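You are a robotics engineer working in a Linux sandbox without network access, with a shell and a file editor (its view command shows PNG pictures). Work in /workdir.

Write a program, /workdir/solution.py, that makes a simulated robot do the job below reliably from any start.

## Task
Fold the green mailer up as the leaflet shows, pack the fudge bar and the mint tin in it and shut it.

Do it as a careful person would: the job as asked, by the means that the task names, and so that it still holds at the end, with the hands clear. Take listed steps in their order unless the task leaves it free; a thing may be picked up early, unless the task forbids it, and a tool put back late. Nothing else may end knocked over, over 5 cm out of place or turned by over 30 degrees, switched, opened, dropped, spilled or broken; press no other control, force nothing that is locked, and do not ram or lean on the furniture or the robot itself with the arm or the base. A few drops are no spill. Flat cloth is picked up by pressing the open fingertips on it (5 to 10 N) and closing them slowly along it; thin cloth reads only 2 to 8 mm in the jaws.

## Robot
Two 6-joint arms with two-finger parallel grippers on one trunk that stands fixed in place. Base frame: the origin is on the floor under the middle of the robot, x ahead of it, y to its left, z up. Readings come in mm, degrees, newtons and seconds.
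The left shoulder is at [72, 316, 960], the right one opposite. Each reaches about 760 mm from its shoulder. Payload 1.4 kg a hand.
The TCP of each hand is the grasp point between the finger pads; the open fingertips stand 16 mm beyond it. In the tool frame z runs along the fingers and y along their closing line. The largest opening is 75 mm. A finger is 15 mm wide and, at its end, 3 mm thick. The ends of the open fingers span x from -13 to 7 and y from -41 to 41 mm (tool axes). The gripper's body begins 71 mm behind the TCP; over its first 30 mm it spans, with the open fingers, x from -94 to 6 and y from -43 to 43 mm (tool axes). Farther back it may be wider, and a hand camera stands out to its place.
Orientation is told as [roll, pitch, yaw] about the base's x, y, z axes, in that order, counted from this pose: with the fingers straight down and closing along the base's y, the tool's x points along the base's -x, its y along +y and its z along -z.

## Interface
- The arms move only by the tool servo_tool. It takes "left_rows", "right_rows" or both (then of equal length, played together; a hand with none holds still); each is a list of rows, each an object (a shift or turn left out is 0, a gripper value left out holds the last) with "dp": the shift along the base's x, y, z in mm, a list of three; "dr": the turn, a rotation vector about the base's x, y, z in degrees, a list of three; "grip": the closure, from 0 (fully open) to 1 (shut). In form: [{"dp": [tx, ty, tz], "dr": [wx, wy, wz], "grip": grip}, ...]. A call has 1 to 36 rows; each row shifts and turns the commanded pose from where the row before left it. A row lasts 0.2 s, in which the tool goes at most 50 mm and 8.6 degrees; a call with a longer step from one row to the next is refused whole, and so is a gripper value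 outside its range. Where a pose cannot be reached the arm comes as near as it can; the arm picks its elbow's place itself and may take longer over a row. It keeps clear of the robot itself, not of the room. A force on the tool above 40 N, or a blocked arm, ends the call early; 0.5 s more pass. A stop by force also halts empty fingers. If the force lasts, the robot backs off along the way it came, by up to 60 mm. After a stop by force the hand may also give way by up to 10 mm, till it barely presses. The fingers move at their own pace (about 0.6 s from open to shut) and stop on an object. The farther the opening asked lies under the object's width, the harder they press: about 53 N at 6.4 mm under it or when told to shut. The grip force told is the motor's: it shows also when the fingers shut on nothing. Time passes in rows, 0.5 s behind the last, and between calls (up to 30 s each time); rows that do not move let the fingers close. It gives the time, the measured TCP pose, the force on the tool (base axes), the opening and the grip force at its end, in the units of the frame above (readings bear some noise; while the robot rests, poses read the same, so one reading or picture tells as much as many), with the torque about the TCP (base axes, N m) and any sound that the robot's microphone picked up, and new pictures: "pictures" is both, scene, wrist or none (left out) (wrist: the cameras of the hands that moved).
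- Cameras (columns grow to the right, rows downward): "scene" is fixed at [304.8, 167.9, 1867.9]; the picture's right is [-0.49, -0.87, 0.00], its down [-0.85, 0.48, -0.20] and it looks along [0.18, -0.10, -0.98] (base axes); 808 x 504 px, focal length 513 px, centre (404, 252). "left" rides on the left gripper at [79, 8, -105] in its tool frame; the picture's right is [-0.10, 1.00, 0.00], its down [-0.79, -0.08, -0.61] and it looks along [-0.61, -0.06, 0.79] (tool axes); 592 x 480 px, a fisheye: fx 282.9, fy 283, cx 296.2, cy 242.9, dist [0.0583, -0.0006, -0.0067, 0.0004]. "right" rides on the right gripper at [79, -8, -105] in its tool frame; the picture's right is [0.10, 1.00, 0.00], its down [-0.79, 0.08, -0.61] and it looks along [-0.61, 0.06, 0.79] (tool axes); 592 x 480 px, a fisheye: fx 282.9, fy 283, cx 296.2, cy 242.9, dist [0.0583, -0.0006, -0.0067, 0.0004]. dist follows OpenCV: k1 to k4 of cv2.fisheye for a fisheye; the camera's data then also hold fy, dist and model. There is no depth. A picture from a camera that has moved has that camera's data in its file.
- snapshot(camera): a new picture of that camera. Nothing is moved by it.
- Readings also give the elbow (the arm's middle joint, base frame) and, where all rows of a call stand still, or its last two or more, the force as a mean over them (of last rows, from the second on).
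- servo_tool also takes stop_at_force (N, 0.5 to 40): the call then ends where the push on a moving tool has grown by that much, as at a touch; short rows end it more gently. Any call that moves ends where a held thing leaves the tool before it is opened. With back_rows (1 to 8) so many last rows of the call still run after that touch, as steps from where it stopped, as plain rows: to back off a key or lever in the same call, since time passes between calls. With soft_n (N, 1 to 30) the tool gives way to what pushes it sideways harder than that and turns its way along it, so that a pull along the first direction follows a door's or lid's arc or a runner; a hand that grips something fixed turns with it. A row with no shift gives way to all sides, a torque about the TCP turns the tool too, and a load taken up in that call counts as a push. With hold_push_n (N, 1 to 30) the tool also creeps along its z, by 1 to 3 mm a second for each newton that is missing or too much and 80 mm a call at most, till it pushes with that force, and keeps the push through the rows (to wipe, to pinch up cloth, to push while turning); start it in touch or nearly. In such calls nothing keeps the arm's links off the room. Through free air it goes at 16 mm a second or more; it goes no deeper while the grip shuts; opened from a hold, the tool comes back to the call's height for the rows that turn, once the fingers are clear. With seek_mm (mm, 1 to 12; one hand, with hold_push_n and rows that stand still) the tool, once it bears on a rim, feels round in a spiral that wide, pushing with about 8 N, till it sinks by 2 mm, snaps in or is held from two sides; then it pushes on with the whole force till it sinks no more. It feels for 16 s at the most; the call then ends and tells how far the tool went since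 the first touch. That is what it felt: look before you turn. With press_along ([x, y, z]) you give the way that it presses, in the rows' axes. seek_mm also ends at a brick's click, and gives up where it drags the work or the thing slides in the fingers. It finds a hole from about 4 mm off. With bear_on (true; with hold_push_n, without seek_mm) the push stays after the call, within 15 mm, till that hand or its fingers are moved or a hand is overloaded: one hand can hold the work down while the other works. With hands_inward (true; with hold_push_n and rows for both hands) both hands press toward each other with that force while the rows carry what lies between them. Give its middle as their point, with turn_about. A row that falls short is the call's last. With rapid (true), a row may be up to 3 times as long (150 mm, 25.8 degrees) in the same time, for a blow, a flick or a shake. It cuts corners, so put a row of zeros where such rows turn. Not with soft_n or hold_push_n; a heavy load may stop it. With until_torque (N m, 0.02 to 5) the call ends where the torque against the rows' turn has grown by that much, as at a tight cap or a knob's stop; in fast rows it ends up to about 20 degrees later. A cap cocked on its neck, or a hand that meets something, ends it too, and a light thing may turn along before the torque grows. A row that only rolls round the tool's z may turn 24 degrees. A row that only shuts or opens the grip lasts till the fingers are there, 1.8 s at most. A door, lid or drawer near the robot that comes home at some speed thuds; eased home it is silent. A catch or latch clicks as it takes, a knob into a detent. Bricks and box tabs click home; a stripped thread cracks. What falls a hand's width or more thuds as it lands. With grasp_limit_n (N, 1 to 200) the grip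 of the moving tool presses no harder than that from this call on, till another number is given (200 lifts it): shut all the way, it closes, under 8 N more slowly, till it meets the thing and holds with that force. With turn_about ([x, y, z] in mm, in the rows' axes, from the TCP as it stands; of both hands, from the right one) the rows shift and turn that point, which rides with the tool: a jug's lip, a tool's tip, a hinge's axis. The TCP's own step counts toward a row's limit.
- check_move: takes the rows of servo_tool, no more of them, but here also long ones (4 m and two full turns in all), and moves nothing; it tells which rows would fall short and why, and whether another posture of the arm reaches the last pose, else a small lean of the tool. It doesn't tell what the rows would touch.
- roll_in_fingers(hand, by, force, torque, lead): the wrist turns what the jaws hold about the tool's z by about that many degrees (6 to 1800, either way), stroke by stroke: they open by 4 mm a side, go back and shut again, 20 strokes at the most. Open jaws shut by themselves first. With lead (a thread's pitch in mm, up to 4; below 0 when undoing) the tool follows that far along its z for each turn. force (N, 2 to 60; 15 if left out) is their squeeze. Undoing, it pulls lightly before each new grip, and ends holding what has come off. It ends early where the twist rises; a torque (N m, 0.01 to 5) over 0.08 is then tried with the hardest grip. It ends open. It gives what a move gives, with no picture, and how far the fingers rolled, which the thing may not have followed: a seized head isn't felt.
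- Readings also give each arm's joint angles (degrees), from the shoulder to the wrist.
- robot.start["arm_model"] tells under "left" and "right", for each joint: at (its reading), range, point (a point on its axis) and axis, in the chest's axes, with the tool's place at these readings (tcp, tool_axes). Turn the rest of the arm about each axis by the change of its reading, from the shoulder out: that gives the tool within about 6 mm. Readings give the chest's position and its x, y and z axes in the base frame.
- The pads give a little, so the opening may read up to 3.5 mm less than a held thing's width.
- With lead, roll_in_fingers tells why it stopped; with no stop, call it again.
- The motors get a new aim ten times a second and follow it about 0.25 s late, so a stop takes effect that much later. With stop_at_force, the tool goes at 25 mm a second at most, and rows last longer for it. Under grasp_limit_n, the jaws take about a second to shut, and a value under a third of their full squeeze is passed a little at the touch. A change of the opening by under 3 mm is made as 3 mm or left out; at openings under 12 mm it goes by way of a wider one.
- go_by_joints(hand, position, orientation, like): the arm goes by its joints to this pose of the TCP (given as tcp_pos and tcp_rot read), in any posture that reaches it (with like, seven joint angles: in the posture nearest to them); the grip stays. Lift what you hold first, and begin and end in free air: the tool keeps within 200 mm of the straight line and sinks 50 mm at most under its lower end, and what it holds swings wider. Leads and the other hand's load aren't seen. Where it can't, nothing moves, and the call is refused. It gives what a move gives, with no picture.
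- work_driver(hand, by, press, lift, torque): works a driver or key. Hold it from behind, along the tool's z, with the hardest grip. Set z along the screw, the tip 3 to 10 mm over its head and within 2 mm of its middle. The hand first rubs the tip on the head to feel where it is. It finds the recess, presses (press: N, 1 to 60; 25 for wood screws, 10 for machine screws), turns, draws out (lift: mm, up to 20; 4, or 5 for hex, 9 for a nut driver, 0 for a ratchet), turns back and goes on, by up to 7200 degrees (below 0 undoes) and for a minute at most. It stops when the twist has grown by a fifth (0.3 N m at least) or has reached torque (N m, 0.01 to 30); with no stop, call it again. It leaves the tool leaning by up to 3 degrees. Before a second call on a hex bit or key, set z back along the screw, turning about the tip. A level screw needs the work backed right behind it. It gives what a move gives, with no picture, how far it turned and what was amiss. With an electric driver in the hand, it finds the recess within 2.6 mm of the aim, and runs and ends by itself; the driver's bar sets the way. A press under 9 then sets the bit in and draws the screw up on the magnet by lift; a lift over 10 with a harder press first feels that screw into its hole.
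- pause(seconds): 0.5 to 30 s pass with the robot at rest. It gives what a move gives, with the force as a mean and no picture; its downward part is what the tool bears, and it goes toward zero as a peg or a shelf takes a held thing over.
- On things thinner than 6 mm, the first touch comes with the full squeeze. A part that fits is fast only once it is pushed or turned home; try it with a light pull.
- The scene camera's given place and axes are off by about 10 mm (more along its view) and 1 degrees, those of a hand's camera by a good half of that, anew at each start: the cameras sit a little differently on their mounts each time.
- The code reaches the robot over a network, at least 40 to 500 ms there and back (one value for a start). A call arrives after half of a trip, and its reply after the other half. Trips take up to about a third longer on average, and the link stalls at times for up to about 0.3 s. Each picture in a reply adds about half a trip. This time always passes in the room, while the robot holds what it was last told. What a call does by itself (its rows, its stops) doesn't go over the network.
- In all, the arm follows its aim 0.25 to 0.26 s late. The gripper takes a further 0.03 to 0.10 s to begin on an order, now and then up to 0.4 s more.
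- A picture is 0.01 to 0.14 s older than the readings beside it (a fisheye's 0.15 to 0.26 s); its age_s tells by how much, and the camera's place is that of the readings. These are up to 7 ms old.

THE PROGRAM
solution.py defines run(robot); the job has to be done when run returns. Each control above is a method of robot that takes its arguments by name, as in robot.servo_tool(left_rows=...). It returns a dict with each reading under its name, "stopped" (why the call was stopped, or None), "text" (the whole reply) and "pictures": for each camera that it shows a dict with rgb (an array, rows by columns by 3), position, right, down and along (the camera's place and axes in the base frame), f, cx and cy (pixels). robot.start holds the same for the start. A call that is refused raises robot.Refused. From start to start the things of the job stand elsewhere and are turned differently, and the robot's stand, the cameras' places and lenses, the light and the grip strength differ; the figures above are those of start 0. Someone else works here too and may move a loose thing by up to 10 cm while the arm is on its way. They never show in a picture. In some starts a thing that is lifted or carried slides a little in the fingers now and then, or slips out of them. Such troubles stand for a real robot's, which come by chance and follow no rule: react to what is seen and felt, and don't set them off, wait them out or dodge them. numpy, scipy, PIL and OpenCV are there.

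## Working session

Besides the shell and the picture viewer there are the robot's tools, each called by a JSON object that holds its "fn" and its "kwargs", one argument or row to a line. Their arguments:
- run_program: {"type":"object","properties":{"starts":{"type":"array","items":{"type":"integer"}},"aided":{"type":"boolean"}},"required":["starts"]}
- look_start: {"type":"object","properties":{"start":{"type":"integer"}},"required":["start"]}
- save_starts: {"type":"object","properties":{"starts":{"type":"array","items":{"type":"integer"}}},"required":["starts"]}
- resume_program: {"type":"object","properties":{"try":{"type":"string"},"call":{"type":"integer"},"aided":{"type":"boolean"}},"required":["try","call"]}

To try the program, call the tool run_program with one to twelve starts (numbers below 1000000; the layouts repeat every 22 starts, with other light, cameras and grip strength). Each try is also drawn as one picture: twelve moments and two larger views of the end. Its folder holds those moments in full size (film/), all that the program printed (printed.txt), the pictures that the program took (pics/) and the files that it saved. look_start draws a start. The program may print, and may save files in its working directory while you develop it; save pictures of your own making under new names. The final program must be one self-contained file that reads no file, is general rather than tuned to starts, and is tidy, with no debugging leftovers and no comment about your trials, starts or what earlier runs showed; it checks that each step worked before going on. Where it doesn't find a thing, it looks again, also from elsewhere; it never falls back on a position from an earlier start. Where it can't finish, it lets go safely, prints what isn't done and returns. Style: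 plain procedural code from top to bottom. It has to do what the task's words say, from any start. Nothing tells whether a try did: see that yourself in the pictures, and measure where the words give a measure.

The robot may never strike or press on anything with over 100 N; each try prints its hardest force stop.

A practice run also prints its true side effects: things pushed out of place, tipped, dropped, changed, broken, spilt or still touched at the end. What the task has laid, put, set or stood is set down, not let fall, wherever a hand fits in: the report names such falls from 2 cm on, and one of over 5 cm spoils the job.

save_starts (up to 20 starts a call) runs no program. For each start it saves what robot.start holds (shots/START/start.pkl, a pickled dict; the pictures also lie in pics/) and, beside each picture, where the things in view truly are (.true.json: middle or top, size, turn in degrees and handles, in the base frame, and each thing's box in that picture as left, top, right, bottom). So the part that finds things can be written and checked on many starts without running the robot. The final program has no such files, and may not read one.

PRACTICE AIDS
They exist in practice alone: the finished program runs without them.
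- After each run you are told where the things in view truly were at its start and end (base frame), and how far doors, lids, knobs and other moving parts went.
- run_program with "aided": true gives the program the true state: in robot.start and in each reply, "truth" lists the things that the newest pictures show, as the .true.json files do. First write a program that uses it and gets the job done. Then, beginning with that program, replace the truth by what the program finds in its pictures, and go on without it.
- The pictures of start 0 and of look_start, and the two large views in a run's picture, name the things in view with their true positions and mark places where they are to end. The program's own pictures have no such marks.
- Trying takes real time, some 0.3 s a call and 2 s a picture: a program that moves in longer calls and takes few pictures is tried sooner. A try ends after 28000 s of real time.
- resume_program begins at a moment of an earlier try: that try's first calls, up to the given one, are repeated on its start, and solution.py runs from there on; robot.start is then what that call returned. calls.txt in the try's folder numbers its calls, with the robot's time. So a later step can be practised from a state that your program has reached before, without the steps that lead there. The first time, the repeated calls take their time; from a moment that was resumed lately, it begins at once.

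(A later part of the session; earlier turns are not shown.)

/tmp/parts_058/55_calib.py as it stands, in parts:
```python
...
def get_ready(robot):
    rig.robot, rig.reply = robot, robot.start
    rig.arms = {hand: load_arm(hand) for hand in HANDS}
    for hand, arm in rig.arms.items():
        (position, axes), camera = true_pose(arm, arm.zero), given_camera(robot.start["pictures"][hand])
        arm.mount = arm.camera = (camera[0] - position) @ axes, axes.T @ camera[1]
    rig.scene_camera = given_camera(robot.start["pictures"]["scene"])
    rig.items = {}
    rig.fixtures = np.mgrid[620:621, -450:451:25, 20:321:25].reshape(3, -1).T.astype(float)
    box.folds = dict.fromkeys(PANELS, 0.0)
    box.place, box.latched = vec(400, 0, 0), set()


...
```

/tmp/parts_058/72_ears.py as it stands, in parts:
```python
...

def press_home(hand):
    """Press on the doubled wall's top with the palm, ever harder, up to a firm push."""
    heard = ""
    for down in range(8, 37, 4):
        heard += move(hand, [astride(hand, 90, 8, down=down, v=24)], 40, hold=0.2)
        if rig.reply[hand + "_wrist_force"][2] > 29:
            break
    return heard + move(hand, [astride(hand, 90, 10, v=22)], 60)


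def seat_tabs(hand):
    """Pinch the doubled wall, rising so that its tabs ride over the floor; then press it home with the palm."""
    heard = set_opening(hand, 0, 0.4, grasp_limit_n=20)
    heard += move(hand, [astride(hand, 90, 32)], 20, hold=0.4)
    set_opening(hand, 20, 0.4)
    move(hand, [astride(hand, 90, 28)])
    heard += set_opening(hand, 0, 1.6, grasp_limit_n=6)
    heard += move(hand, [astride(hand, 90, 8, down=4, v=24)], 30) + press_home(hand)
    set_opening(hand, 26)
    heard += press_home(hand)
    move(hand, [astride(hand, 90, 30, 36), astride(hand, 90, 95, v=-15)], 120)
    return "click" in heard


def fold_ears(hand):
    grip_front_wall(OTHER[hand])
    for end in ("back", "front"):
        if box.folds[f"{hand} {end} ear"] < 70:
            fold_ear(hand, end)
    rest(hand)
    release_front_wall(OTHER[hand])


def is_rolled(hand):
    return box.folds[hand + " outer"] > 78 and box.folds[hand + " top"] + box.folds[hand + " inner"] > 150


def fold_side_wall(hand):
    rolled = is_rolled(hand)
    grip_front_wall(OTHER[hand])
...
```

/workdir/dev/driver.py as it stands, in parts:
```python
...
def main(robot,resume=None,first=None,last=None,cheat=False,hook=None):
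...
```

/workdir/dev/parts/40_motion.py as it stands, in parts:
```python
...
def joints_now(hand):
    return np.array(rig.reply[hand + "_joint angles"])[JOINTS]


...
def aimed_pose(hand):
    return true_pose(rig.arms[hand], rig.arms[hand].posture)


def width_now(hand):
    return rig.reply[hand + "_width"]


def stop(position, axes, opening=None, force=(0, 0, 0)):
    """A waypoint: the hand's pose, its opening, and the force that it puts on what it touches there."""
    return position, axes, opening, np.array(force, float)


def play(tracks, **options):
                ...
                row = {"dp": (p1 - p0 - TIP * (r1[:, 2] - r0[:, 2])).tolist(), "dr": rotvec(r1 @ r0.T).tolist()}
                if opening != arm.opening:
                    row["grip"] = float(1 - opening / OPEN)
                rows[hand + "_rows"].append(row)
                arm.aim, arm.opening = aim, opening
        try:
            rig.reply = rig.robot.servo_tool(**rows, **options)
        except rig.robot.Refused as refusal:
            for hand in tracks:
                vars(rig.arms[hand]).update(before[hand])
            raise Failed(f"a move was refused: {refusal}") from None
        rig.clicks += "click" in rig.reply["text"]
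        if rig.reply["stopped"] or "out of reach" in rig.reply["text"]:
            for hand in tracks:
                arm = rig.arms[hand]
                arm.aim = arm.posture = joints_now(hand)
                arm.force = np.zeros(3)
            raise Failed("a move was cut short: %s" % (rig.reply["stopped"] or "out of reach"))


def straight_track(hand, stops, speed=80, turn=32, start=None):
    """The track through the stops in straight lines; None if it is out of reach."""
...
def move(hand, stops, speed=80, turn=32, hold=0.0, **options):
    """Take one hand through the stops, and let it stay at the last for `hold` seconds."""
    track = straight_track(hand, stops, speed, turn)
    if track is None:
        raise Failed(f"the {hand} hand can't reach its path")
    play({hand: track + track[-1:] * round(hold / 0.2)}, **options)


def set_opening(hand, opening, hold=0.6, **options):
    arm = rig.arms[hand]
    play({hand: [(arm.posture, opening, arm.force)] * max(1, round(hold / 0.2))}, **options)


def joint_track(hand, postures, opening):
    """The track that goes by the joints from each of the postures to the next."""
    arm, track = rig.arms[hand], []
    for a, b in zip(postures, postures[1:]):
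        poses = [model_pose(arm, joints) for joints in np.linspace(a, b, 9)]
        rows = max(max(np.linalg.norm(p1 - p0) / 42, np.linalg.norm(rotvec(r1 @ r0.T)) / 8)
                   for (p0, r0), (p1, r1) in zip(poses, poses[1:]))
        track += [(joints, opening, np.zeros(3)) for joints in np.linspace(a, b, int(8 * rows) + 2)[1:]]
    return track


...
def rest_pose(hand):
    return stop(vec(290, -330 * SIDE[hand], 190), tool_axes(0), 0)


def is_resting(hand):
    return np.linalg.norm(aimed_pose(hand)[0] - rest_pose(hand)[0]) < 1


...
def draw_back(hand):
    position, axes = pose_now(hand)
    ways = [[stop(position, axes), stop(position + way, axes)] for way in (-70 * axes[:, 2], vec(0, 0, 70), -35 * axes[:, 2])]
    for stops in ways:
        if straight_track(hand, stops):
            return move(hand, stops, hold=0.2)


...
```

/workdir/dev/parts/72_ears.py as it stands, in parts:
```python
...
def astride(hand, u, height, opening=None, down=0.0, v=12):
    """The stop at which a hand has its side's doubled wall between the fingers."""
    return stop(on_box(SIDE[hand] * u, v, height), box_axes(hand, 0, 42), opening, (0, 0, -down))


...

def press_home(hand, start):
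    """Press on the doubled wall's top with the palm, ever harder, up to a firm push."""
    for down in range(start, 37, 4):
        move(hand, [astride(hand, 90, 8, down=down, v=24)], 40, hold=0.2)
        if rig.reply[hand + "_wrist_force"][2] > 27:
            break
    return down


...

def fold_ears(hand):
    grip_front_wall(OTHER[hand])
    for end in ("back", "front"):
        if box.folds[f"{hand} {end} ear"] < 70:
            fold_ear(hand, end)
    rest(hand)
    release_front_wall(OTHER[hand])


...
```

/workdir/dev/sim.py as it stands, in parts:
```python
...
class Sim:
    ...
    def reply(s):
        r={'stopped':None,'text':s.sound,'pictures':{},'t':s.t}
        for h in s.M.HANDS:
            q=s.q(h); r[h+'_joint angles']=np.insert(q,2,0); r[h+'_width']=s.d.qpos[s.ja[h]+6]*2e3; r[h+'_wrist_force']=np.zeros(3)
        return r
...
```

```bash
cd /workdir && cat dev/parts/50_vision.py; cat dev/relook.py; cat dev/look.py
```

```text
# ---------------------------------------------------------------- seeing

ITEMS = {"fudge bar": vec(85, 48, 18), "mint tin": vec(76, 48, 18)}
FINGER_POINTS = np.array([[6.0, -39.0, -1.6], [6.0, 39.0, -1.6]])


def given_camera(picture):
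    axes = squared_up(np.c_[picture["right"], picture["down"], picture["along"]])
    return np.array(picture["position"]) - vec(0, 0, TABLE_HEIGHT), axes


def hand_camera(hand, joints):
    arm = rig.arms[hand]
    position, axes = true_pose(arm, joints)
    return position + axes @ arm.camera[0], axes @ arm.camera[1]


def project(view, points):
    lens = view.lens
    local = (points - view.camera[0]) @ view.camera[1]
    radius = np.hypot(local[..., 0], local[..., 1]) + 1e-9
    angle = np.arctan2(radius, local[..., 2])
    if "dist" in lens:
        spread = angle * np.polyval([*lens["dist"][::-1], 1], np.minimum(angle, 1.5) ** 2)
    else:
        spread = np.tan(np.minimum(angle, 1.4))
    focal = vec(lens["f"], lens.get("fy", lens["f"]))
    return local[..., :2] * (spread / radius)[..., None] * focal + vec(lens["cx"] - 0.5, lens["cy"] - 0.5)


def sample(image, pixels, order=0):
    return map_coordinates(image, [pixels[..., 1], pixels[..., 0]], order=order, cval=0)


def closed(image, size):
    """The image with its thin dark lines filled in."""
    return cv2.morphologyEx(image.astype(np.float32), cv2.MORPH_CLOSE, cv2.getStructuringElement(cv2.MORPH_ELLIPSE, (size, size)))


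def make_view(name, picture):
    """A picture with its camera's pose, a score for each colour (over 1 where it is that colour),
    and the pixels that no arm hides."""
    view = SimpleNamespace(name=name, lens={k: v for k, v in picture.items() if k != "rgb"},
                           joints={hand: joints_now(hand) for hand in HANDS})
    view.camera = rig.scene_camera if name == "scene" else hand_camera(name, view.joints[name])
    red, green, blue = cv2.split(cv2.GaussianBlur(picture["rgb"].astype(np.float32), (0, 0), 0.7))
    total = red + green + blue + 25
    warmth, redness, pinkness = (red - blue) / total, (red - green) / total, (red + blue - 2 * green) / total
    like_wood = (warmth > 0.1) & (redness > 0.02) & (redness < 0.17) & (total > 200)
    wood_warmth, wood_pinkness, wood_total = (np.median(measure[like_wood]) if like_wood.sum() > 500 else usual
                                              for measure, usual in ((warmth, 0.18), (pinkness, -0.03), (total, 450)))
    mailer, fudge = np.minimum(-pinkness / 0.11, 1.2 - redness / 0.05), (pinkness - wood_pinkness) / 0.09
    neither = 2 - np.maximum(mailer, fudge)
    view.colour = {
        "mailer": closed(mailer, 5),
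        "table": np.minimum((warmth - wood_warmth + 0.18) / 0.1, neither),
        "fudge bar": fudge,
        "mint tin": np.minimum((wood_warmth - warmth) / 0.08, np.minimum(neither, total / wood_total / 0.42)),
    }
    view.brightness = total / wood_total

    view.clear = np.ones(total.shape, np.uint8)
    if name != "scene":
        view.clear[:] = 0
        cv2.circle(view.clear, (round(picture["cx"]), round(picture["cy"])), 305, 1, -1)
        view.clear[385:] = 0
    for hand, arm in rig.arms.items():
        balls = arm_balls(hand, view.joints[hand] + arm.offsets, width_now(hand)) + arm.shift
        distances = np.linalg.norm(balls - view.camera[0], axis=1)
        ahead = (balls - view.camera[0]) @ view.camera[1][:, 2] > 0.3 * distances
        for pixel, radius, distance, shows in zip(project(view, balls), arm.radii, distances, ahead):
            if shows and distance > 62 and not (hand == name and radius > 16):
                size = picture["f"] * (radius + (0 if hand == name else 6)) / distance
                cv2.circle(view.clear, tuple(pixel.round().astype(int).tolist()), int(size) + 2, 0, -1)
    return view


def take_views(*names):
    return [make_view(name, rig.robot.snapshot(camera=name)["pictures"][name]) for name in names]


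def mailer_faces(place, folds):
    """Each panel as (points of its rim, the rim's directions, half its thickness as a vector)."""
    return [(PANELS[name].rim @ axes.T + origin, PANELS[name].direction @ axes.T, axes[:, 2] * CARD / 2)
            for name, (axes, origin) in panel_frames(place, folds).items()]


def make_cuboid(size):
    square = np.array([[-1, -1], [1, -1], [1, 1], [-1, 1]])
    return [along_outline(np.insert(square, axis, side, axis=1) * (size - vec(1, 1, 1)) / 2 + vec(0, 0, size[2] / 2), 6.0)
            for axis in range(3) for side in (-1, 1)]


TIN_TOP = [(x * a, y * b, 17.5) for x, y in ((1, 1), (-1, 1), (-1, -1), (1, -1))
           for a, b in ((37.5, 17), (35.5, 21.5), (31, 23.5))[::x * y]]
COLOURED_FACES = {"fudge bar": make_cuboid(ITEMS["fudge bar"]), "mint tin": [along_outline(np.array(TIN_TOP), 4.0)]}


def item_faces(name, place, height=0.0):
    axes = yawed(place[2])
    return [(rim @ axes.T + vec(place[0], place[1], height), direction @ axes.T, np.zeros(3))
            for rim, direction in COLOURED_FACES[name]]


def item_points(name, place):
    return np.vstack([face[0] for face in item_faces(name, place)])


def near_rims(view, faces):
    return np.vstack([rim + half * np.sign((view.camera[0] - rim[0]) @ half) for rim, _, half in faces])


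def silhouette(view, faces, shrink=1):
    mask = np.zeros([(n + shrink - 1) // shrink for n in view.clear.shape], np.uint8)
    pixels = (project(view, np.vstack([face[0] for face in faces])) * 8 / shrink).round().astype(np.int32)
    for polygon in np.split(pixels, np.cumsum([len(face[0]) for face in faces])[:-1]):
        cv2.fillPoly(mask, [polygon], 1, shift=3)
    return mask


def find_edges(view, faces, colour, reach):
    """Match the model's outline with the edge of a colour.  Gives the rim points' numbers, the pixels found,
    the outward directions there, and how many points should have shown."""
    points = near_rims(view, faces)
    pixels = project(view, points)
    along = project(view, points + np.vstack([face[1] for face in faces])) - pixels
    lengths = np.linalg.norm(along, axis=1)
    normals = np.c_[along[:, 1], -along[:, 0]] / (lengths[:, None] + 1e-9)
    mask = silhouette(view, faces)
    sides = [sum(sample(mask, pixels + s * d * normals) for d in (3, 5)) for s in (1, -1)]
    normals *= np.where(sides[0] > sides[1], -1, 1)[:, None]
    shows = (np.abs(sides[0].astype(int) - sides[1]) == 2) & (lengths > 0.12)
    shows &= (sample(view.clear, pixels + 4 * normals) > 0) & (sample(view.clear, pixels - 4 * normals) > 0)
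    numbers = np.flatnonzero(shows)

    steps = np.arange(-reach - 3, reach + 3.01, 0.5)
    probes = pixels[numbers, None] + steps[:, None] * normals[numbers, None]
    score, free = sample(view.colour[colour], probes, 1), sample(view.clear, probes) > 0
    k = np.arange(6, len(steps) - 6)
    crossing = (score[:, k] >= 1) & (score[:, k + 1] < 1) & (score[:, k - 4] > 1.1) & (score[:, k + 6] < 0.9)
    cost = np.where(crossing & free[:, k + 6], np.abs(steps[k]), np.inf)
    rows = np.flatnonzero(np.isfinite(cost.min(axis=1)))
    best = k[cost[rows].argmin(axis=1)]
    offsets = steps[best] + 0.5 * (score[rows, best] - 1) / (score[rows, best] - score[rows, best + 1])
    found = numbers[rows]
    return found, pixels[found] + offsets[:, None] * normals[found], normals[found], len(numbers)


def edge_errors(view, faces, match):
    numbers, pixels, normals, _ = match
    return ((project(view, near_rims(view, faces)[numbers]) - pixels) * normals).sum(axis=1)


def fit_outline(views, model, guess, spread, colour, reaches, swaying=()):
    """Adjust the numbers that `model` turns into faces, and the aim of the swaying views' cameras, till the outline
    lies on the colour's edges.  Gives the numbers, and the share of the outline that was found where it should be."""
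    count, cameras = len(guess), [view.camera for view in swaying]
    values = guess = np.r_[guess, np.zeros(3 * len(swaying))]
    spread = np.r_[spread, np.full(3 * len(swaying), 0.3)]
    for reach in reaches:
        faces = model(values[:count])
        matches = [find_edges(view, faces, colour, reach) for view in views]

        def misfit(trial):
            for view, (position, axes), sway in zip(swaying, cameras, trial[count:].reshape(-1, 3)):
                view.camera = position, rotation(sway) @ axes
            faces = model(trial[:count])
            return np.concatenate([edge_errors(view, faces, match) for view, match in zip(views, matches)]
                                  + [(trial - guess) / spread])

        values = least_squares(misfit, values, loss="cauchy", f_scale=reach / 3, x_scale=spread, max_nfev=12).x
        errors = misfit(values)[:-len(values)]
    return values[:count], (np.abs(errors) < 2.5).sum() / max(20, sum(match[3] for match in matches))


def greenness(view):
    """1 where a view shows the mailer's colour, -1 where it shows something else, 0 where it shows nothing or an item."""
    item = (view.colour["fudge bar"] > 1) | (view.colour["mint tin"] > 1)
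    return np.where(closed(view.colour["mailer"] > 1, 7), 1, np.where(item, 0, -1)).astype(np.float32) * view.clear


def search_place(views, folds, centre, span, step):
    """The place within `span` (x, y, turn) of `centre` at which the most of the mailer falls on green."""
    points = np.vstack([mailer_points((0, 0, 0), folds)[::9], mailer_points((0, 0, 0), folds, "rim")[::9]])
    grid = np.mgrid[-span[0]:span[0] + 1:step, -span[1]:span[1] + 1:step, 0:1].reshape(3, -1).T + vec(*centre[:2], 0)
    maps = [cv2.GaussianBlur(greenness(view), (0, 0), 3) for view in views]
    best = (-np.inf, None)
    for turn in centre[2] + np.arange(-span[2], span[2] + 1, step / 2):
        placed = grid[:, None] + points @ yawed(turn).T
        scores = sum(sample(image, project(view, placed)).mean(axis=1) for view, image in zip(views, maps))
        if scores.max() > best[0]:
            best = scores.max(), vec(*grid[scores.argmax(), :2], wrap(turn))
    return best[1]


"""redo saved looks with the current code"""
import sys; sys.path.insert(0,'/workdir/dev')
from look import *
import time
def redo(f):
    M,L,views=load(f); T=L['truth']
    if L['fn']!='locate': return None
    a,k=L['args'],L.get('kw')
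    if k is None: a,k=(a,),{'items':list(M.ITEMS)}
    names=a[0] if a else k.get('names',()); items=a[1] if len(a)>1 else k.get('items',())
    M.looks=lambda:(views[:n] for n in range(3,len(views)+1,2)); sh=[]; fit=M.fit_mailer; t=time.time()
    def fm_(*x): r=fit(*x); sh.append(r[2]); return r
    M.fit_mailer=fm_; err=''
    try: M.locate(*a,**k)
    except M.Failed as e: err=str(e)
    s=f.replace('runs/','').replace('/looks','')[:-4]+' %.0fs '%(time.time()-t)+fm(sh,'%.2f')
    if T: s+=' err '+fm(np.r_[(M.box.place-T['place'])[:2],M.wrap(M.box.place[2]-T['place'][2])],'%.0f')
    s+=' '+' '.join('%s=%.0f'%(short(n),M.box.folds[n])+('/%.0f'%T['folds'].get(n,-99) if T else '') for n in names)
    for n in items:
        if T and n in M.rig.items and n in T['items']: p=M.rig.items[n]; s+=' '+n[0]+':'+fm(np.r_[(p-T['items'][n])[:2],M.wrap(2*(p[2]-T['items'][n][2]))/2])
    return s+' '+err
if __name__=='__main__':
    from multiprocessing import Pool
    with Pool(2) as p:
        for r in p.map(redo,sys.argv[1:]):
            if r: print(r)
"""load a saved look (looks/NNNN.pkl) and redo / draw it offline"""
import sys; sys.path.insert(0,'/workdir/dev')
import pickle,numpy as np,cv2,glob,types
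from driver import build,fm,short
def load(path,M=None):
    M=M or build(); L=pickle.load(open(path,'rb')); rig,box=pickle.loads(L['before']); M.rig.__dict__.update(rig); M.box.__dict__.update(box); views=[]
    for s in L['shots']:
        M.rig.reply=s['reply']; rgb=cv2.imdecode(s['png'],1); v=M.make_view(s['name'],{**s['pic'],'rgb':rgb}); v.rgb=rgb; views.append(v)
    return M,L,views
def draw(M,v,faces=(),colour=None,match=None,crop=None,scale=1.0,mask=False):
    im=v.rgb[...,::-1].copy()
    if mask: im=np.dstack([np.clip(v.colour[colour]*100,0,255).astype(np.uint8)]*3)
    im[v.clear==0]=im[v.clear==0]//2+np.array([60,0,60],np.uint8)
    if crop is None: crop=(0,0,im.shape[1],im.shape[0])
    x0,y0,x1,y1=crop; im=cv2.resize(im[y0:y1,x0:x1],None,fx=scale,fy=scale,interpolation=cv2.INTER_CUBIC)
    f=lambda p:tuple((((p-(x0,y0))+0.5)*scale).round().astype(int).tolist())
    for fs,c in faces:
        for p in M.project(v,M.near_rims(v,fs)): cv2.circle(im,f(p),0 if scale<2 else 1,c,-1)
    if match is not None:
        for p in match[1]: cv2.circle(im,f(p),1,(255,255,0),-1)
    return im
def around(M,v,pts,pad=20):
    p=M.project(v,pts); h,w=v.clear.shape
    return int(np.clip(p[:,0].min()-pad,0,w-40)),int(np.clip(p[:,1].min()-pad,0,h-40)),int(np.clip(p[:,0].max()+pad,40,w)),int(np.clip(p[:,1].max()+pad,40,h))
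def tile(ims,path,cols=3):
    h=max(i.shape[0] for i in ims); w=max(i.shape[1] for i in ims); ims=[cv2.copyMakeBorder(i,0,h-i.shape[0],0,w-i.shape[1]+2,0) for i in ims]
    while len(ims)%cols: ims.append(np.zeros_like(ims[0]))
    cv2.imwrite(path,np.vstack([np.hstack(ims[i:i+cols]) for i in range(0,len(ims),cols)]))
if __name__=='__main__':
    M,L,views=load(sys.argv[1]); T=L['truth']; what=sys.argv[2] if len(sys.argv)>2 else 'mailer'; ims=[]; views=views[:3]
    for mask in (False,True)[:1+('m' in sys.argv[3:])]:
      for v in views:
        if what=='mailer':
            folds={**M.box.folds,**{k:a for k,a in T['folds'].items() if k in M.PANELS}}; faces=M.mailer_faces(T['place'],folds); col='mailer'
        else:
            col=[n for n in M.ITEMS if n.startswith(what)][0]; faces=M.item_faces(col,T['items'][col])
        c=around(M,v,M.near_rims(v,faces),25); sc=min(440/(c[2]-c[0]),360/(c[3]-c[1]))
        ims.append(draw(M,v,[(faces,(0,0,255))],col,M.find_edges(v,faces,col,4),c,sc,mask))
    tile(ims,'/tmp/look.png')
```

```bash
cd /workdir && sed -i 's/    rig.robot, rig.reply = robot, robot.start/    rig.robot, rig.reply, rig.clicks = robot, robot.start, 0/' dev/parts/55_calib.py && cat > solution.py <<'E'
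import sys; sys.path.insert(0,'/workdir/dev')
import driver
def run(robot):
    if abs(robot.start['t']-528)<3: driver.main(robot,'058_start7/s12',12,13)
    else: driver.main(robot,'058_start1/s11',11,13)
E
grep -E "LOCATE|gauge|^left|^right|namespace" runs/058_start16/log.txt | cut -c1-220; ls runs/058_start16/looks; python3 dev/look.py runs/058_start16/looks/0174.pkl mailer m
```

```text
gauge (array([505., -84.,   6.]), array([502.3, -84.9,   6.7])) 13
left [ 0.1  1.6 -2.6  4.6  0.3 -0.2] [0.1 1.2 1.1] [-3.5  0.2  4.7] [-2.8 -3.3  5.6]
right [ 0.1  2.2 -1.4  3.4  0.9 -3. ] [ 3.8 -2.  12.4] [ 0.  -2.3  6.5] [ 8.8 -2.2 -7.1]
45 LOCATE n=3 cpu1 501,-85,7 err -1.1,-0.3,-0.2  fudg 375,235,28 err 1.9,2.4,0.1 mint 561,-404,33 err -2.9,-1.2,0.0 share 0.94 
namespace(near=np.float64(280.0), far=np.int64(725), right=np.int64(-630), left=np.int64(490))
58 LOCATE n=3 cpu1 501,-85,7 err -1.0,-0.4,-0.2  fudg 351,434,-1 err 5.4,4.9,-1.5 share 0.94 
68 LOCATE n=3 cpu1 398,-38,1 err -5.8,-0.6,-0.9  fudg 351,433,-1 err 5.7,3.9,-2.1 mint 561,-404,33 err -2.7,-1.1,0.1 share 0.88 
87 LOCATE n=3 cpu1 392,-31,-1 err -10.8,5.2,-2.6 F=26/21 B=-0/5  share 0.84 
117 LOCATE n=3 cpu2 402,-56,5 err -2.0,-0.8,-0.7 F=17/21 B=70/71 L=2/0 lbe=-0/-1 lfe=1/0 rbe=-1/-1 rfe=2/0  share 0.87 
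136 LOCATE n=3 cpu2 402,-55,5 err -1.5,-0.6,-0.6 F=62/80 B=70/71 L=2/0 lbe=-1/-1 lfe=-0/-1 rbe=-2/-1 rfe=-0/-1  share 0.91 
155 LOCATE n=3 cpu2 402,-55,5 err -1.6,-0.6,-0.6 F=65/82 B=70/71 L=2/0 lbe=-0/-1 lfe=-1/-1 rbe=-2/-1 rfe=-1/-1  share 0.91 
174 LOCATE n=3 cpu2 402,-55,5 err -1.6,-0.6,-0.7 F=66/83 B=70/71 L=2/0 lbe=-1/-1 lfe=-1/-1 rbe=-2/-1 rfe=-1/-1  share 0.91 
0040.pkl
0045.pkl
0047.pkl
0058.pkl
0068.pkl
0087.pkl
0117.pkl
0136.pkl
0155.pkl
0174.pkl
```

{"fn": "resume_program", "kwargs": {
  "try": "058_start1",
  "call": 203,
  "aided": true
}}

```text
start 1: the program ran to its end; ended at 508 s after 78 calls; force stops 1, the hardest at 54 N; side effects: favour left side is still touched; favour left inner is still touched; picture: runs/062_start1/film.png
truly, at the start (base frame, mm): green mailer middle [363.0, 119.0, 741.0], turned -176.0 degrees; fudge bar middle [277.0, 330.0, 749.0], turned 164.0 degrees; green mailer inside top [363.0, 115.0, 743.0], turned -176.0 degrees; mint tin middle [360.0, -280.0, 749.0], turned -88.0 degrees; green mailer front wall middle [357.0, 206.0, 741.0], turned to 0.0 degrees (shut 90.0, open 0.0); green mailer right front ear middle [243.0, 198.0, 741.0], turned to -0.0 degrees (shut 90.0, open 0.0); green mailer right lid wing middle [270.0, -63.0, 741.0], turned to 0.0 degrees (shut 90.0, open 0.0); green mailer right back ear middle [254.0, 25.0, 741.0], turned to 0.0 degrees (shut 90.0, open 0.0); green mailer right outer wall middle [238.0, 110.0, 741.0], turned to -0.0 degrees (shut 90.0, open 0.0); green mailer left front ear middle [472.0, 213.0, 741.0], turned to -0.0 degrees (shut 90.0, open 0.0); green mailer lid middle [375.0, -55.0, 741.0], turned to -0.0 degrees (shut 90.0, open 0.0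); green mailer back wall middle [369.0, 31.0, 741.0], turned to -0.0 degrees (shut 90.0, open 0.0); green mailer right wall top middle [204.0, 108.0, 741.0], turned to -0.0 degrees (shut 90.0, open 0.0); green mailer left outer wall middle [488.0, 128.0, 741.0], turned to -0.0 degrees (shut 90.0, open 0.0); green mailer tuck flap middle [381.0, -138.0, 741.0], turned to -0.0 degrees (shut 90.0, open 0.0); green mailer right inner wall middle [169.0, 106.0, 741.0], turned to -0.0 degrees (shut 90.0, open 0.0)
truly, at the end (base frame, mm): green mailer middle [289.0, 243.0, 856.0], turned -90.0 degrees; fudge bar middle [353.0, 435.0, 749.0], turned 180.0 degrees; green mailer inside top [293.0, 243.0, 855.0], turned -90.0 degrees; mint tin middle [352.0, -439.0, 749.0], turned 180.0 degrees; green mailer left front ear middle [284.0, 333.0, 901.0], turned to 89.5 degrees (shut 90.0, open 0.0); green mailer left wall top middle [330.0, 332.0, 907.0], turned to 88.8 degrees (shut 90.0, open 0.0); green mailer left inner wall middle [310.0, 329.0, 882.0], turned to 91.1 degrees (shut 90.0, open 0.0); green mailer left outer wall middle [310.0, 336.0, 882.0], turned to 89.6 degrees (shut 90.0, open 0.0); green mailer front wall middle [265.0, 242.0, 916.0], turned to 89.9 degrees (shut 90.0, open 0.0); green mailer left lid wing middle [409.0, 347.0, 914.0], turned to 0.1 degrees (shut 90.0, open 0.0); green mailer back wall middle [353.0, 243.0, 845.0], turned to 89.6 degrees (shut 90.0, open 0.0); green mailer lid middle [408.0, 241.0, 912.0], turned to 0.3 degrees (shut 90.0, open 0.0); green mailer right wall top middle [328.0, 152.0, 904.0], turned to 89.5 degrees (shut 90.0, open 0.0); green mailer right inner wall middle [309.0, 156.0, 880.0], turned to 89.8 degrees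 (shut 90.0, open 0.0); green mailer tuck flap middle [459.0, 240.0, 976.0], turned to 1.1 degrees (shut 90.0, open 0.0); green mailer right outer wall middle [308.0, 149.0, 879.0], turned to 89.6 degrees (shut 90.0, open 0.0)
truly, parts that move: green mailer front wall turns from 90 (shut) to 0 (open) degrees: 0 at the start, 0 to 139.9 on the way, 89.9 at the end; green mailer right front ear turns from 90 (shut) to 0 (open) degrees: -0 at the start, -10.4 to 163.9 on the way, 89.5 at the end; green mailer right lid wing turns from 90 (shut) to 0 (open) degrees: 0 at the start, 0 to 5.7 on the way, 1.3 at the end; green mailer right back ear turns from 90 (shut) to 0 (open) degrees: 0 at the start, -31.1 to 153 on the way, 89.5 at the end; green mailer right outer wall turns from 90 (shut) to 0 (open) degrees: -0 at the start, -0 to 90.2 on the way, 89.6 at the end; green mailer left front ear turns from 90 (shut) to 0 (open) degrees: -0 at the start, -10.4 to 163.8 on the way, 89.5 at the end; green mailer lid turns from 90 (shut) to 0 (open) degrees: -0 at the start, -0.9 to 10.6 on the way, 0.3 at the end; green mailer back wall turns from 90 (shut) to 0 (open) degrees: -0 at the start, -0 to 149.1 on the way, 89.6 at the end
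While rolling the left wall in: a move was cut short: stopped in row 1 (left hand): the force on the tool passed its limit at 54 N (the readings are from after the stop); the commanded pose is now the measured one.
Stopped: the mailer doesn't show as it should. Not done: rolling the left wall in
```

View /tmp/look.png

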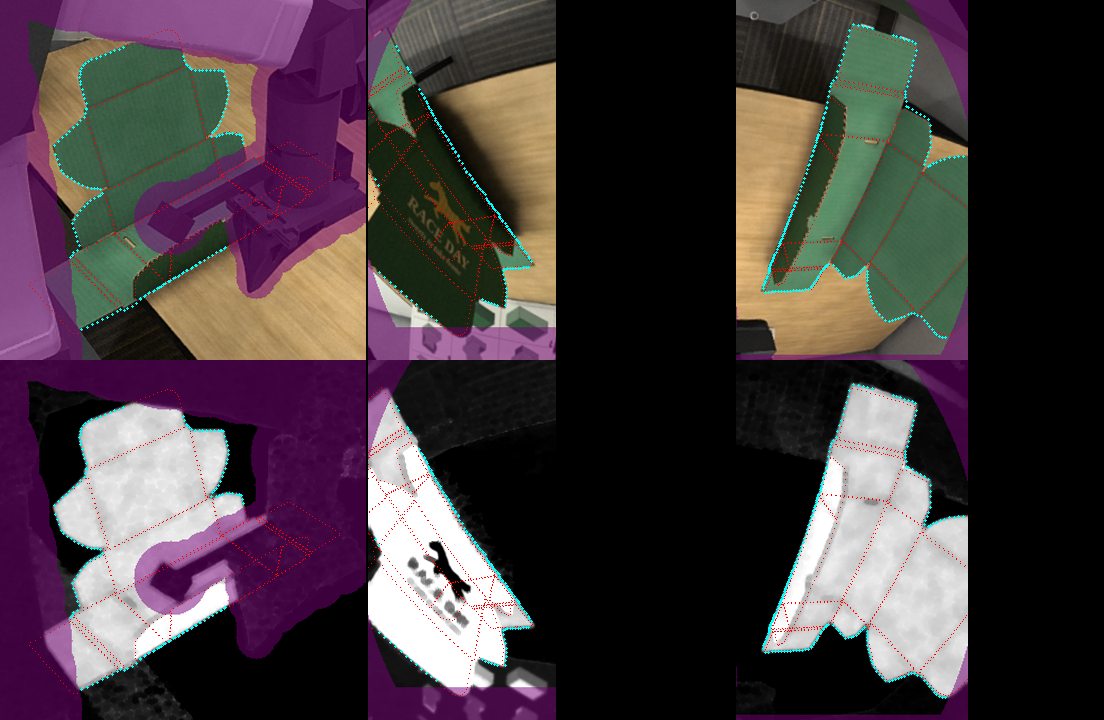

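```bash
cd /workdir && grep -v "grip_front_wall\|stand_back\|looks\|release_front" runs/062_start1/log.txt | awk 'NR>7' | grep -v "roll_side_wall:13\(1[0-9]\|2[0-3]\) " | cut -c1-200 | head -70
```

```text
219 roll_side_wall:1324 r @83,11,21 e-7,-1,1 F-2,0,-0 w18.2/18 l @-6,-58,28 e-1,-1,-1 F-3,-1,15 w2.5/27 rbe=90 ro=90 rt=78 ri=91 
220 seat_tabs:1340 r @88,11,20 e-2,-1,0 F-1,-1,2 w8.7/29 rt=69 ri=111 
221 seat_tabs:1344 r @87,11,21 e-3,-1,1 F-2,-0,1 w13.7/0 box400,4,-90/z1,t0 ri=106 
222 seat_tabs:1345 r @88,11,20 e-2,-1,0 F-1,-1,1 w8.9/12 box400,4,-90 ri=111 
223 seat_tabs:1346 r @87,21,18 e-3,-3,10 F5,-12,15 w9.3/14 box406,5,-88 F=89 rt=74 ri=106 
224 press_home:1330 r @86,21,13 e-4,-3,5 F2,-6,17 w9.1/13 rt=80 ri=100  heard: click, click
225 press_home:1330 r @87,21,11 e-3,-3,3 F3,-7,22 w9.1/12 
226 press_home:1330 r @87,20,10 e-4,-4,2 F1,-7,26 w9.1/13 
227 press_home:1330 r @88,18,5 e-2,-6,-3 F2,-6,28 w9.1/13 B=88 rt=82 ri=98 
228 seat_tabs:1348 r @85,18,5 e-6,-6,-3 F0,-6,28 w16.1/0 rt=90 ri=90 
229 press_home:1330 r @85,18,5 e-5,-6,-3 F0,-5,29 w16.1/0 
230 seat_tabs:1353 r @90,-15,95 e0,0,0 F-2,2,-1 w35.5/0 box406,5,-88/z1,t0 
231 fold_side_wall:1384 r @335,-108,189 e1,-0,-1 F-0,0,0 w0.0/0 
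238 LOCATE n=3 cpu1 406,3,-90 err 0.7,-1.0,0.2 F=90/89 B=90/88 L=-1/1 ro=93/90 ri=90/90  share 0.96 
== s12 call 238 t=436
-- 12 rolling the left wall in
241 grip_card:972 r @6,-56,32 e1,1,2 F0,0,0 w2.5/27 box409,2,-90/z1,t0 
252 roll_side_wall:1324 l @-80,10,19 e10,-2,-1 F-2,-3,2 w25.6/12 r @9,-61,30 e4,-4,0 F5,-1,15 w2.5/28 box391,-6,-91/z1,t0 li=68 
253 seat_tabs:1340 l @-88,10,18 e2,-2,-2 F1,-1,0 w8.6/38 box392,-6,-91/z1,t0 lt=72 li=108 
254 seat_tabs:1344 l @-89,11,19 e1,-1,-1 F0,1,1 w13.7/0 lt=76 li=103 
255 seat_tabs:1345 l @-89,11,19 e1,-1,-1 F0,0,0 w8.7/31 
256 seat_tabs:1346 l @-86,20,17 e4,-4,9 F-3,-8,15 w8.7/31 box398,-8,-93 lt=77 
257 press_home:1330 l @-86,19,15 e4,-5,7 F-2,-10,22 w8.7/31 
258 press_home:1330 l @-87,19,14 e3,-5,6 F-3,-11,29 w8.7/31 li=102 
259 seat_tabs:1348 l @-84,22,15 e0,0,0 F-1,-0,-0 w15.8/0 box400,-7,-93/z1,t0 lt=94 li=86 stopped in row 1 (left hand): the force on the tool passed its limit at 54 N (th heard: click, click stops so f
PRINT While rolling the left wall in: a move was cut short: stopped in row 1 (left hand): the force on the tool passed its limit at 54 N (the readings are from after the stop); the commanded pose is n
260 let_go:468 r @8,-53,32 e3,4,2 F-0,2,0 w16.5/0 box400,-7,-92  stops so far: 1, the hardest at 54 N
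261 draw_back:476 r @39,-29,111 e-22,25,34 F-0,1,-0 w16.5/0 box410,-9,-91 B=90  stops so far: 1, the hardest at 54 N
262 draw_back:476 l @-86,-28,60 e-0,-1,-6 F2,2,-2 w15.8/0 box406,-7,-90  stops so far: 1, the hardest at 54 N
265 withdraw:496 r @328,-102,189 e-2,-0,-1 F-0,-0,-0 w0.0/12  stops so far: 1, the hardest at 54 N
266 withdraw:496 l @-333,-104,188 e-3,-2,-2 F1,-0,-1 w8.9/23 box284,242,-91/z116,t40 lt=89 li=91  stops so far: 1, the hardest at 54 N
281 LOCATE n=7 cpu9 392,0,-90 err 105.0,-244.8,-0.3 F=90/90 B=90/90 L=-1/0 lo=90/90 li=90/91  share 0.08,0.08,0.08,0.09,0.11,0.05 the mailer doesn't show as it should
PRINT Stopped: the mailer doesn't show as it should. Not done: rolling the left wall in
END call 281 t=508 F=90 rfe=90 rw=1 rbe=90 ro=90 lfe=90 L=0 B=90 rt=90 lo=90 T=1 ri=90 lw=0 lt=89 lbe=90 li=91
```

```bash
cd /workdir
python3 - <<'E'
p='/workdir/dev/parts/40_motion.py'; s=open(p).read()
s=s.replace('''            for hand in tracks:
                arm = rig.arms[hand]
                arm.aim = arm.posture = joints_now(hand)
                arm.force = np.zeros(3)
''','''            for hand in HANDS if rig.reply["stopped"] else tracks:
                arm = rig.arms[hand]
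                arm.aim = arm.posture = joints_now(hand)
                arm.force = np.zeros(3)
''')
s=s.replace('''        track += [(joints, opening, np.zeros(3)) for joints in np.linspace(a, b, int(8 * rows) + 2)[1:]]
    return track
''','''        track += list(np.linspace(a, b, int(8 * rows) + 2)[1:])
    return [(joints, arm.opening if i < len(track) // 3 else opening, np.zeros(3)) for i, joints in enumerate(track)]
''')
s=s.replace('''    ways = [[stop(position, axes), stop(position + way, axes)] for way in (-70 * axes[:, 2], vec(0, 0, 70), -35 * axes[:, 2])]
    for stops in ways:
        if straight_track(hand, stops):
''','''    for back, up in ((70, 50), (35, 70), (0, 90), (70, 0), (35, 0)):
        stops = [stop(position - b * axes[:, 2] + vec(0, 0, z), axes) for b, z in ((0, 0), (back, 0), (back, up))]
        if straight_track(hand, stops):
''')
s=s.replace("def is_resting(hand):\n    return np.linalg.norm(aimed_pose(hand)[0] - rest_pose(hand)[0]) < 1","def is_resting(hand):\n    return np.linalg.norm(aimed_pose(hand)[0] - rest_pose(hand)[0]) < 0.2")
open(p,'w').write(s)
p='/workdir/dev/parts/72_ears.py'; s=open(p).read()
a=s.index("def press_home(hand, start):"); b=s.index("def fold_ears(hand):")
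s=s[:a]+'''def press_home(hand):
    """Press on the doubled wall's top with the palm, ever harder, up to a firm push; then ease off."""
    for down in range(12, 37, 4):
        move(hand, [astride(hand, 90, 8, down=down, v=24)], 40, hold=0.2)
        if rig.reply[hand + "_wrist_force"][2] > 26:
            break
    move(hand, [astride(hand, 90, 8, down=6, v=24)])


def pinch_wall(hand):
    """Pinch the doubled wall till its tabs stand over their slots, and keep it so with a light grip."""
    set_opening(hand, 0, 1.0, grasp_limit_n=38)
    if width_now(hand) > 9.5:
        move(hand, [astride(hand, 90, 34)], 20, hold=0.4)
        move(hand, [astride(hand, 90, 20)], 40)
    for force in (7.5, 11, 11, 14):
        set_opening(hand, 14, 0.2)
        set_opening(hand, 0, 1.2, grasp_limit_n=force)
        if width_now(hand) < 9.6 and rig.reply[hand + "_finger_force"] < 19:
            break


def seat_tabs(hand):
    """Press the doubled wall down through the pinching fingers till its tabs click into their slots."""
    clicks = rig.clicks
    for _ in range(4):
        pinch_wall(hand)
        move(hand, [astride(hand, 90, 8, down=4, v=24)], 30)
        press_home(hand)
        set_opening(hand, 16)
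        press_home(hand)
        if rig.clicks > clicks:
            break
        move(hand, [astride(hand, 90, 20)], 60)
    move(hand, [astride(hand, 90, 12, 26, v=22), astride(hand, 90, 30, 36), astride(hand, 90, 95, v=-15)], 100)
    return rig.clicks > clicks


'''+s[b:]
open(p,'w').write(s)
E
cat dev/parts/70_walls.py dev/parts/65_slide.py
```

```text
# ---------------------------------------------------------------- the front and back walls

def hands_by_side():
    """The hands on the front's side and on the lid's side, and the u of the line along which both work."""
    lid_left = cos(box.place[2]) > 0
    return ("right", "left", -25) if lid_left else ("left", "right", 25)


def across(hand, u, v, toward, back=0.0):
    """Stops in the plane across the crease at v; `toward` is 1 for the lid's side and -1 for the front's."""
    return flap_frame(on_box(u, v, 0), box.place[2] + 90 * toward, SIDE[hand], back)


def holding(hand, u, v, lean, back=0.0, force=18):
    """Stops that press on the flat card with the wrist leaning to the hand's own side."""
    return hold_stops(on_box(u, v, CARD), tool_axes(wrap(4 * box.place[2]) / 4, SIDE[hand] * lean, back), force)


def rock_floor_up():
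    """Hold the back wall down and lift the front edge, so that the back crease keeps the blank off the table."""
    front, back, u = hands_by_side()
    hold_down(back, holding(back, u, 105, 25, force=20))
    lift_edge(front, lift_stops(across(front, u, FLOOR_V, -1), FRONT_EDGE + FLOOR_V, 30))


def start_front_wall():
    rock_floor_up()
    front, back, u = hands_by_side()
    at = across(front, u, -FLOOR_V, -1)
    move(front, [at(WALL + 20, 30, 50, 0), at(WALL + 14, 5, 50, 0), at(WALL - 15, 4, 50, 0)], 100)
    let_up(back)
    stops = holding(back, u, 12, 20)
    move(back, stops[:1])
    move(back, stops[1:], 50)
    work(front, [pushing(at, a, 47, 6) for a in (25, 50)], 100, hold=0.6)
    work(front, [at(80, 25, 50, 0), at(80, 70, 50, 0)], 100)
    let_up(back, 50)
    box.folds.update(front=28, back=10)


def fold_back_wall():
    front, back, u = hands_by_side()
    at, length = across(back, u, FLOOR_V, 1), TUCK_EDGE - FLOOR_V
    travel(back, at(length + 20, 40, 50, 0))
    hold = holding(front, u, -35, 51, force=22)
    hold_down(front, hold)
    move(back, [at(length + 14, 5, 50, 0), at(length - 16, 5, 50, 0)])
    work(back, [pushing(at, a, 212, 1.5) for a in (15, 30, 45, 60, 75, 90)], 180, hold=1.2)
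    work(back, [pushing(at, a, 212, 0, tilt) for a, tilt in ((70, 50), (50, 52), (32, 60))] + [at(150, 45, 68, 0)], 200)
    work(back, [pushing(at, 45, 52, 0, 68)], 120)
    swing(back, [pushing(at, a, 53, 7, 78 - a / 5) for a in (60, 78, 96, 112, 126, 139)])
    forward = on_box(0, -1, 0) - on_box(0, 0, 0)
    bear_down(back, 4 * forward - vec(0, 0, 13))
    aside = stop(hold[1][0] + vec(0, 0, 8) - 175 * hold[1][1][:, 2], hold[1][1])
    move(front, [hold[1], aside], 150)
    for wait in (0.4, 0.4, 7):
        bear_down(back, 5 * forward - vec(0, 0, 21), wait)
    move(back, [pushing(at, 140, 48, 0, 48, 6), pushing(at, 130, 48, 0, 50, 2)], 60)
    move(front, [stop(hold[1][0] + vec(0, 0, 10), hold[1][1]), hold[2]], 120)
    work(back, [pushing(at, a, 48, 0, 60) for a in (115, 98, 80)] + [at(70, 60, 50, 0)], 100)
    at = across(back, u, FLOOR_V, 1, 45)
    work(back, [at(70, 255, 10, 0), at(-65, 255, 5, 0), at(-65, 208, 5, 0)], 200, 40)
    work(back, [at(30, 208, 5, 0)], 100, hold=0.4)
    work(back, [at(-55, 190, 5, 0)], 100)
    let_up(front, 50)
    box.folds["back"] = 80


def fold_front_wall():
    front, back, u = hands_by_side()
    at = across(front, -0.7 * u, -FLOOR_V, -1)
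    travel(front, at(WALL + 25, 55, 58, 0))
    hold_down(back, holding(back, 1.1 * u, 12, 3, 17))
    move(front, [at(WALL + 14, 4, 58, 0), at(WALL - 15, 4, 58, 0)], 100)
    swing(front, [pushing(at, a, 49, 7, 56 + a / 16) for a in (25, 45, 63, 81, 98, 113, 127)])
    work(front, [pushing(at, 141, 49, 10, 64, 2)], 60, hold=5)
    work(front, [pushing(at, a, 47, 0, 58) for a in (120, 95, 70)] + [at(75, 60, 50, 0)], 100)
    let_up(back, 80)
    box.folds["front"] = 80


def turn_box():
    """Take the mailer by its front wall and turn that toward the robot."""
    _, hand, u = hands_by_side()
    angle, goal = box.folds["front"] + 6, facing_place()

    def grasp(place, height, above=0.0):
        axes = tool_axes(place[2] + 90 + 90 * SIDE[hand], SIDE[hand] * (angle - 90), 24)
        return stop(placed(place, vec(1.6 * u, -FLOOR_V - 38 * cos(angle), 38 * sin(angle) + height)) - above * axes[:, 2], axes)

    travel(hand, stop(*grasp(box.place, 0, 42)[:2], 50))
    move(hand, [grasp(box.place, 0)], 100)
    grip_card(hand, 15)
    way = [box.place + share * vec(*(goal - box.place)[:2], wrap(goal[2] - box.place[2])) for share in np.linspace(0, 1, 9)]
    move(hand, [grasp(place, 3) for place in way] + [grasp(goal, 0)], 100, 40)
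    set_opening(hand, 50)
    move(hand, [grasp(goal, 0, 45)], 100)
    box.place = goal




# ---------------------------------------------------------------- laying the blank out

MIDDLE = vec(0, 55, 0)
PRESS_POINTS = [(s * u, v) for s in (-1, 1) for u, v in
                ((190, 0), (125, 0), (110, -88), (110, 88), (55, -88), (45, 250), (95, 185), (40, 175), (0, 0))]


def placed(place, points):
    return points @ yawed(place[2]).T + vec(place[0], place[1], 0)


def way_between(start, goal, steps):
    """Places on the way from start to goal at which the mailer keeps off the leaflet."""
    rim = mailer_points((0, 0, 0), box.folds, "rim")
    places = []
    for share in np.linspace(0, 1, steps + 1):
        yaw = start[2] + share * wrap(goal[2] - start[2])
        middle = (1 - share) * placed(start, MIDDLE) + share * placed(goal, MIDDLE)
        place = vec(*(middle - yawed(yaw) @ MIDDLE)[:2], yaw)
        place[0] -= max(0, placed(place, rim)[:, 0].max() - rig.table.far + 20) * min(1, 5 * share)
        places.append(place)
    return places


def plan_stroke(way, force):
    """Two fingertips' stops that press on the flat blank, as far apart as can be, and take it along the way."""
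    options, obstacles = {hand: [] for hand in HANDS}, obstacle_points()
    for u, v in PRESS_POINTS:
        path = np.array([placed(place, vec(u, v, CARD)) for place in way])
        for hand in HANDS if path[:, 0].min() > rig.table.near + 15 else ():
            arm, axes = rig.arms[hand], tool_axes(0, SIDE[hand] * 20)
            stops = hold_stops(path[0], axes, force)
            stops += [stop(stops[1][0] + b - path[0], axes, 0, 0.6 * force * unit(b - a + 1e-6) - vec(0, 0, force))
                      for a, b in zip(path, path[1:])]
            stops.append(stop(stops[-1][0] + vec(0, 0, 25), axes, 0))
            postures = [posture(hand, place) for place in stops]
            if all(joints is not None for joints in postures):
                aims = [leaning_in(arm, joints, place[3]) for joints, place in zip(postures, stops)]
                if min(min(2 * joint_margin(arm, aim), self_clearance(hand, aim, 0),
                           least_distance(arm_balls(hand, aim, 0), arm.radii + 12, obstacles, 0)) for aim in aims) > 8:
                    options[hand].append((path[0], stops, aims))
    pairs = [(left, right) for left in options["left"] for right in options["right"] if left[0][1] > right[0][1] + 60]
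    for left, right in sorted(pairs, key=lambda pair: -np.linalg.norm(pair[0][0] - pair[1][0])):
        if all(self_clearance("left", a, 0, b) > 14 for a, b in zip(left[2], right[2])):
            return {"left": left[1], "right": right[1]}
    return None


def move_both(stops, speed=80, turn=32, hold=0.0):
    tracks = {hand: straight_track(hand, stops[hand], speed, turn) for hand in stops}
    if None in tracks.values():
        raise Failed("a hand can't reach its path")
    count = max(len(track) for track in tracks.values())
    return play({hand: [track[(i + 1) * len(track) // count - 1 if i >= count // len(track) else 0] for i in range(count)]
                 + track[-1:] * round(hold / 0.2) for hand, track in tracks.items()})


def is_at(goal, distance, turn):
    return (abs(wrap(goal[2] - box.place[2])) < turn
            and np.linalg.norm(placed(goal, MIDDLE) - placed(box.place, MIDDLE)) < distance)


def sideways_place():
    """Where the blank lies with its lid toward one hand and its front wall toward the other."""
    x = np.clip(400, rig.table.near + 95, rig.table.near + 180)
    return vec(x, 35, 180) if cos(box.place[2]) < -0.5 else vec(x, -35, 0)


def slide_blank():
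    """Slide and turn the flat blank by one stroke toward its sideways place, under two fingertips."""
    goal = sideways_place()
    turn, distance = abs(wrap(goal[2] - box.place[2])), np.linalg.norm(placed(goal, MIDDLE) - placed(box.place, MIDDLE))
    beyond = box.place + 1.2 * vec(*(goal - box.place)[:2], wrap(goal[2] - box.place[2]))
    way = way_between(box.place, beyond, int(turn / 3.5 + distance / 12) + 2)
    for count in (14, 10, 7, 4):
        stops = plan_stroke(way[:count + 1], 6)
        if stops:
            break
    else:
        raise Failed("the hands can't reach the blank")
    for hand in sorted(HANDS, key=lambda hand: -self_clearance(hand, posture(hand, stops[hand][0]), 0)):
        travel(hand, stops[hand][0], hold=0)
    move_both({hand: stops[hand][1:3] for hand in HANDS}, 60)
    move_both({hand: stops[hand][3:-1] for hand in HANDS}, 90)
    move_both({hand: [stop(*pose_now(hand)), stops[hand][-1]] for hand in HANDS}, 150)
    box.place = way[:count + 1][-2]
```

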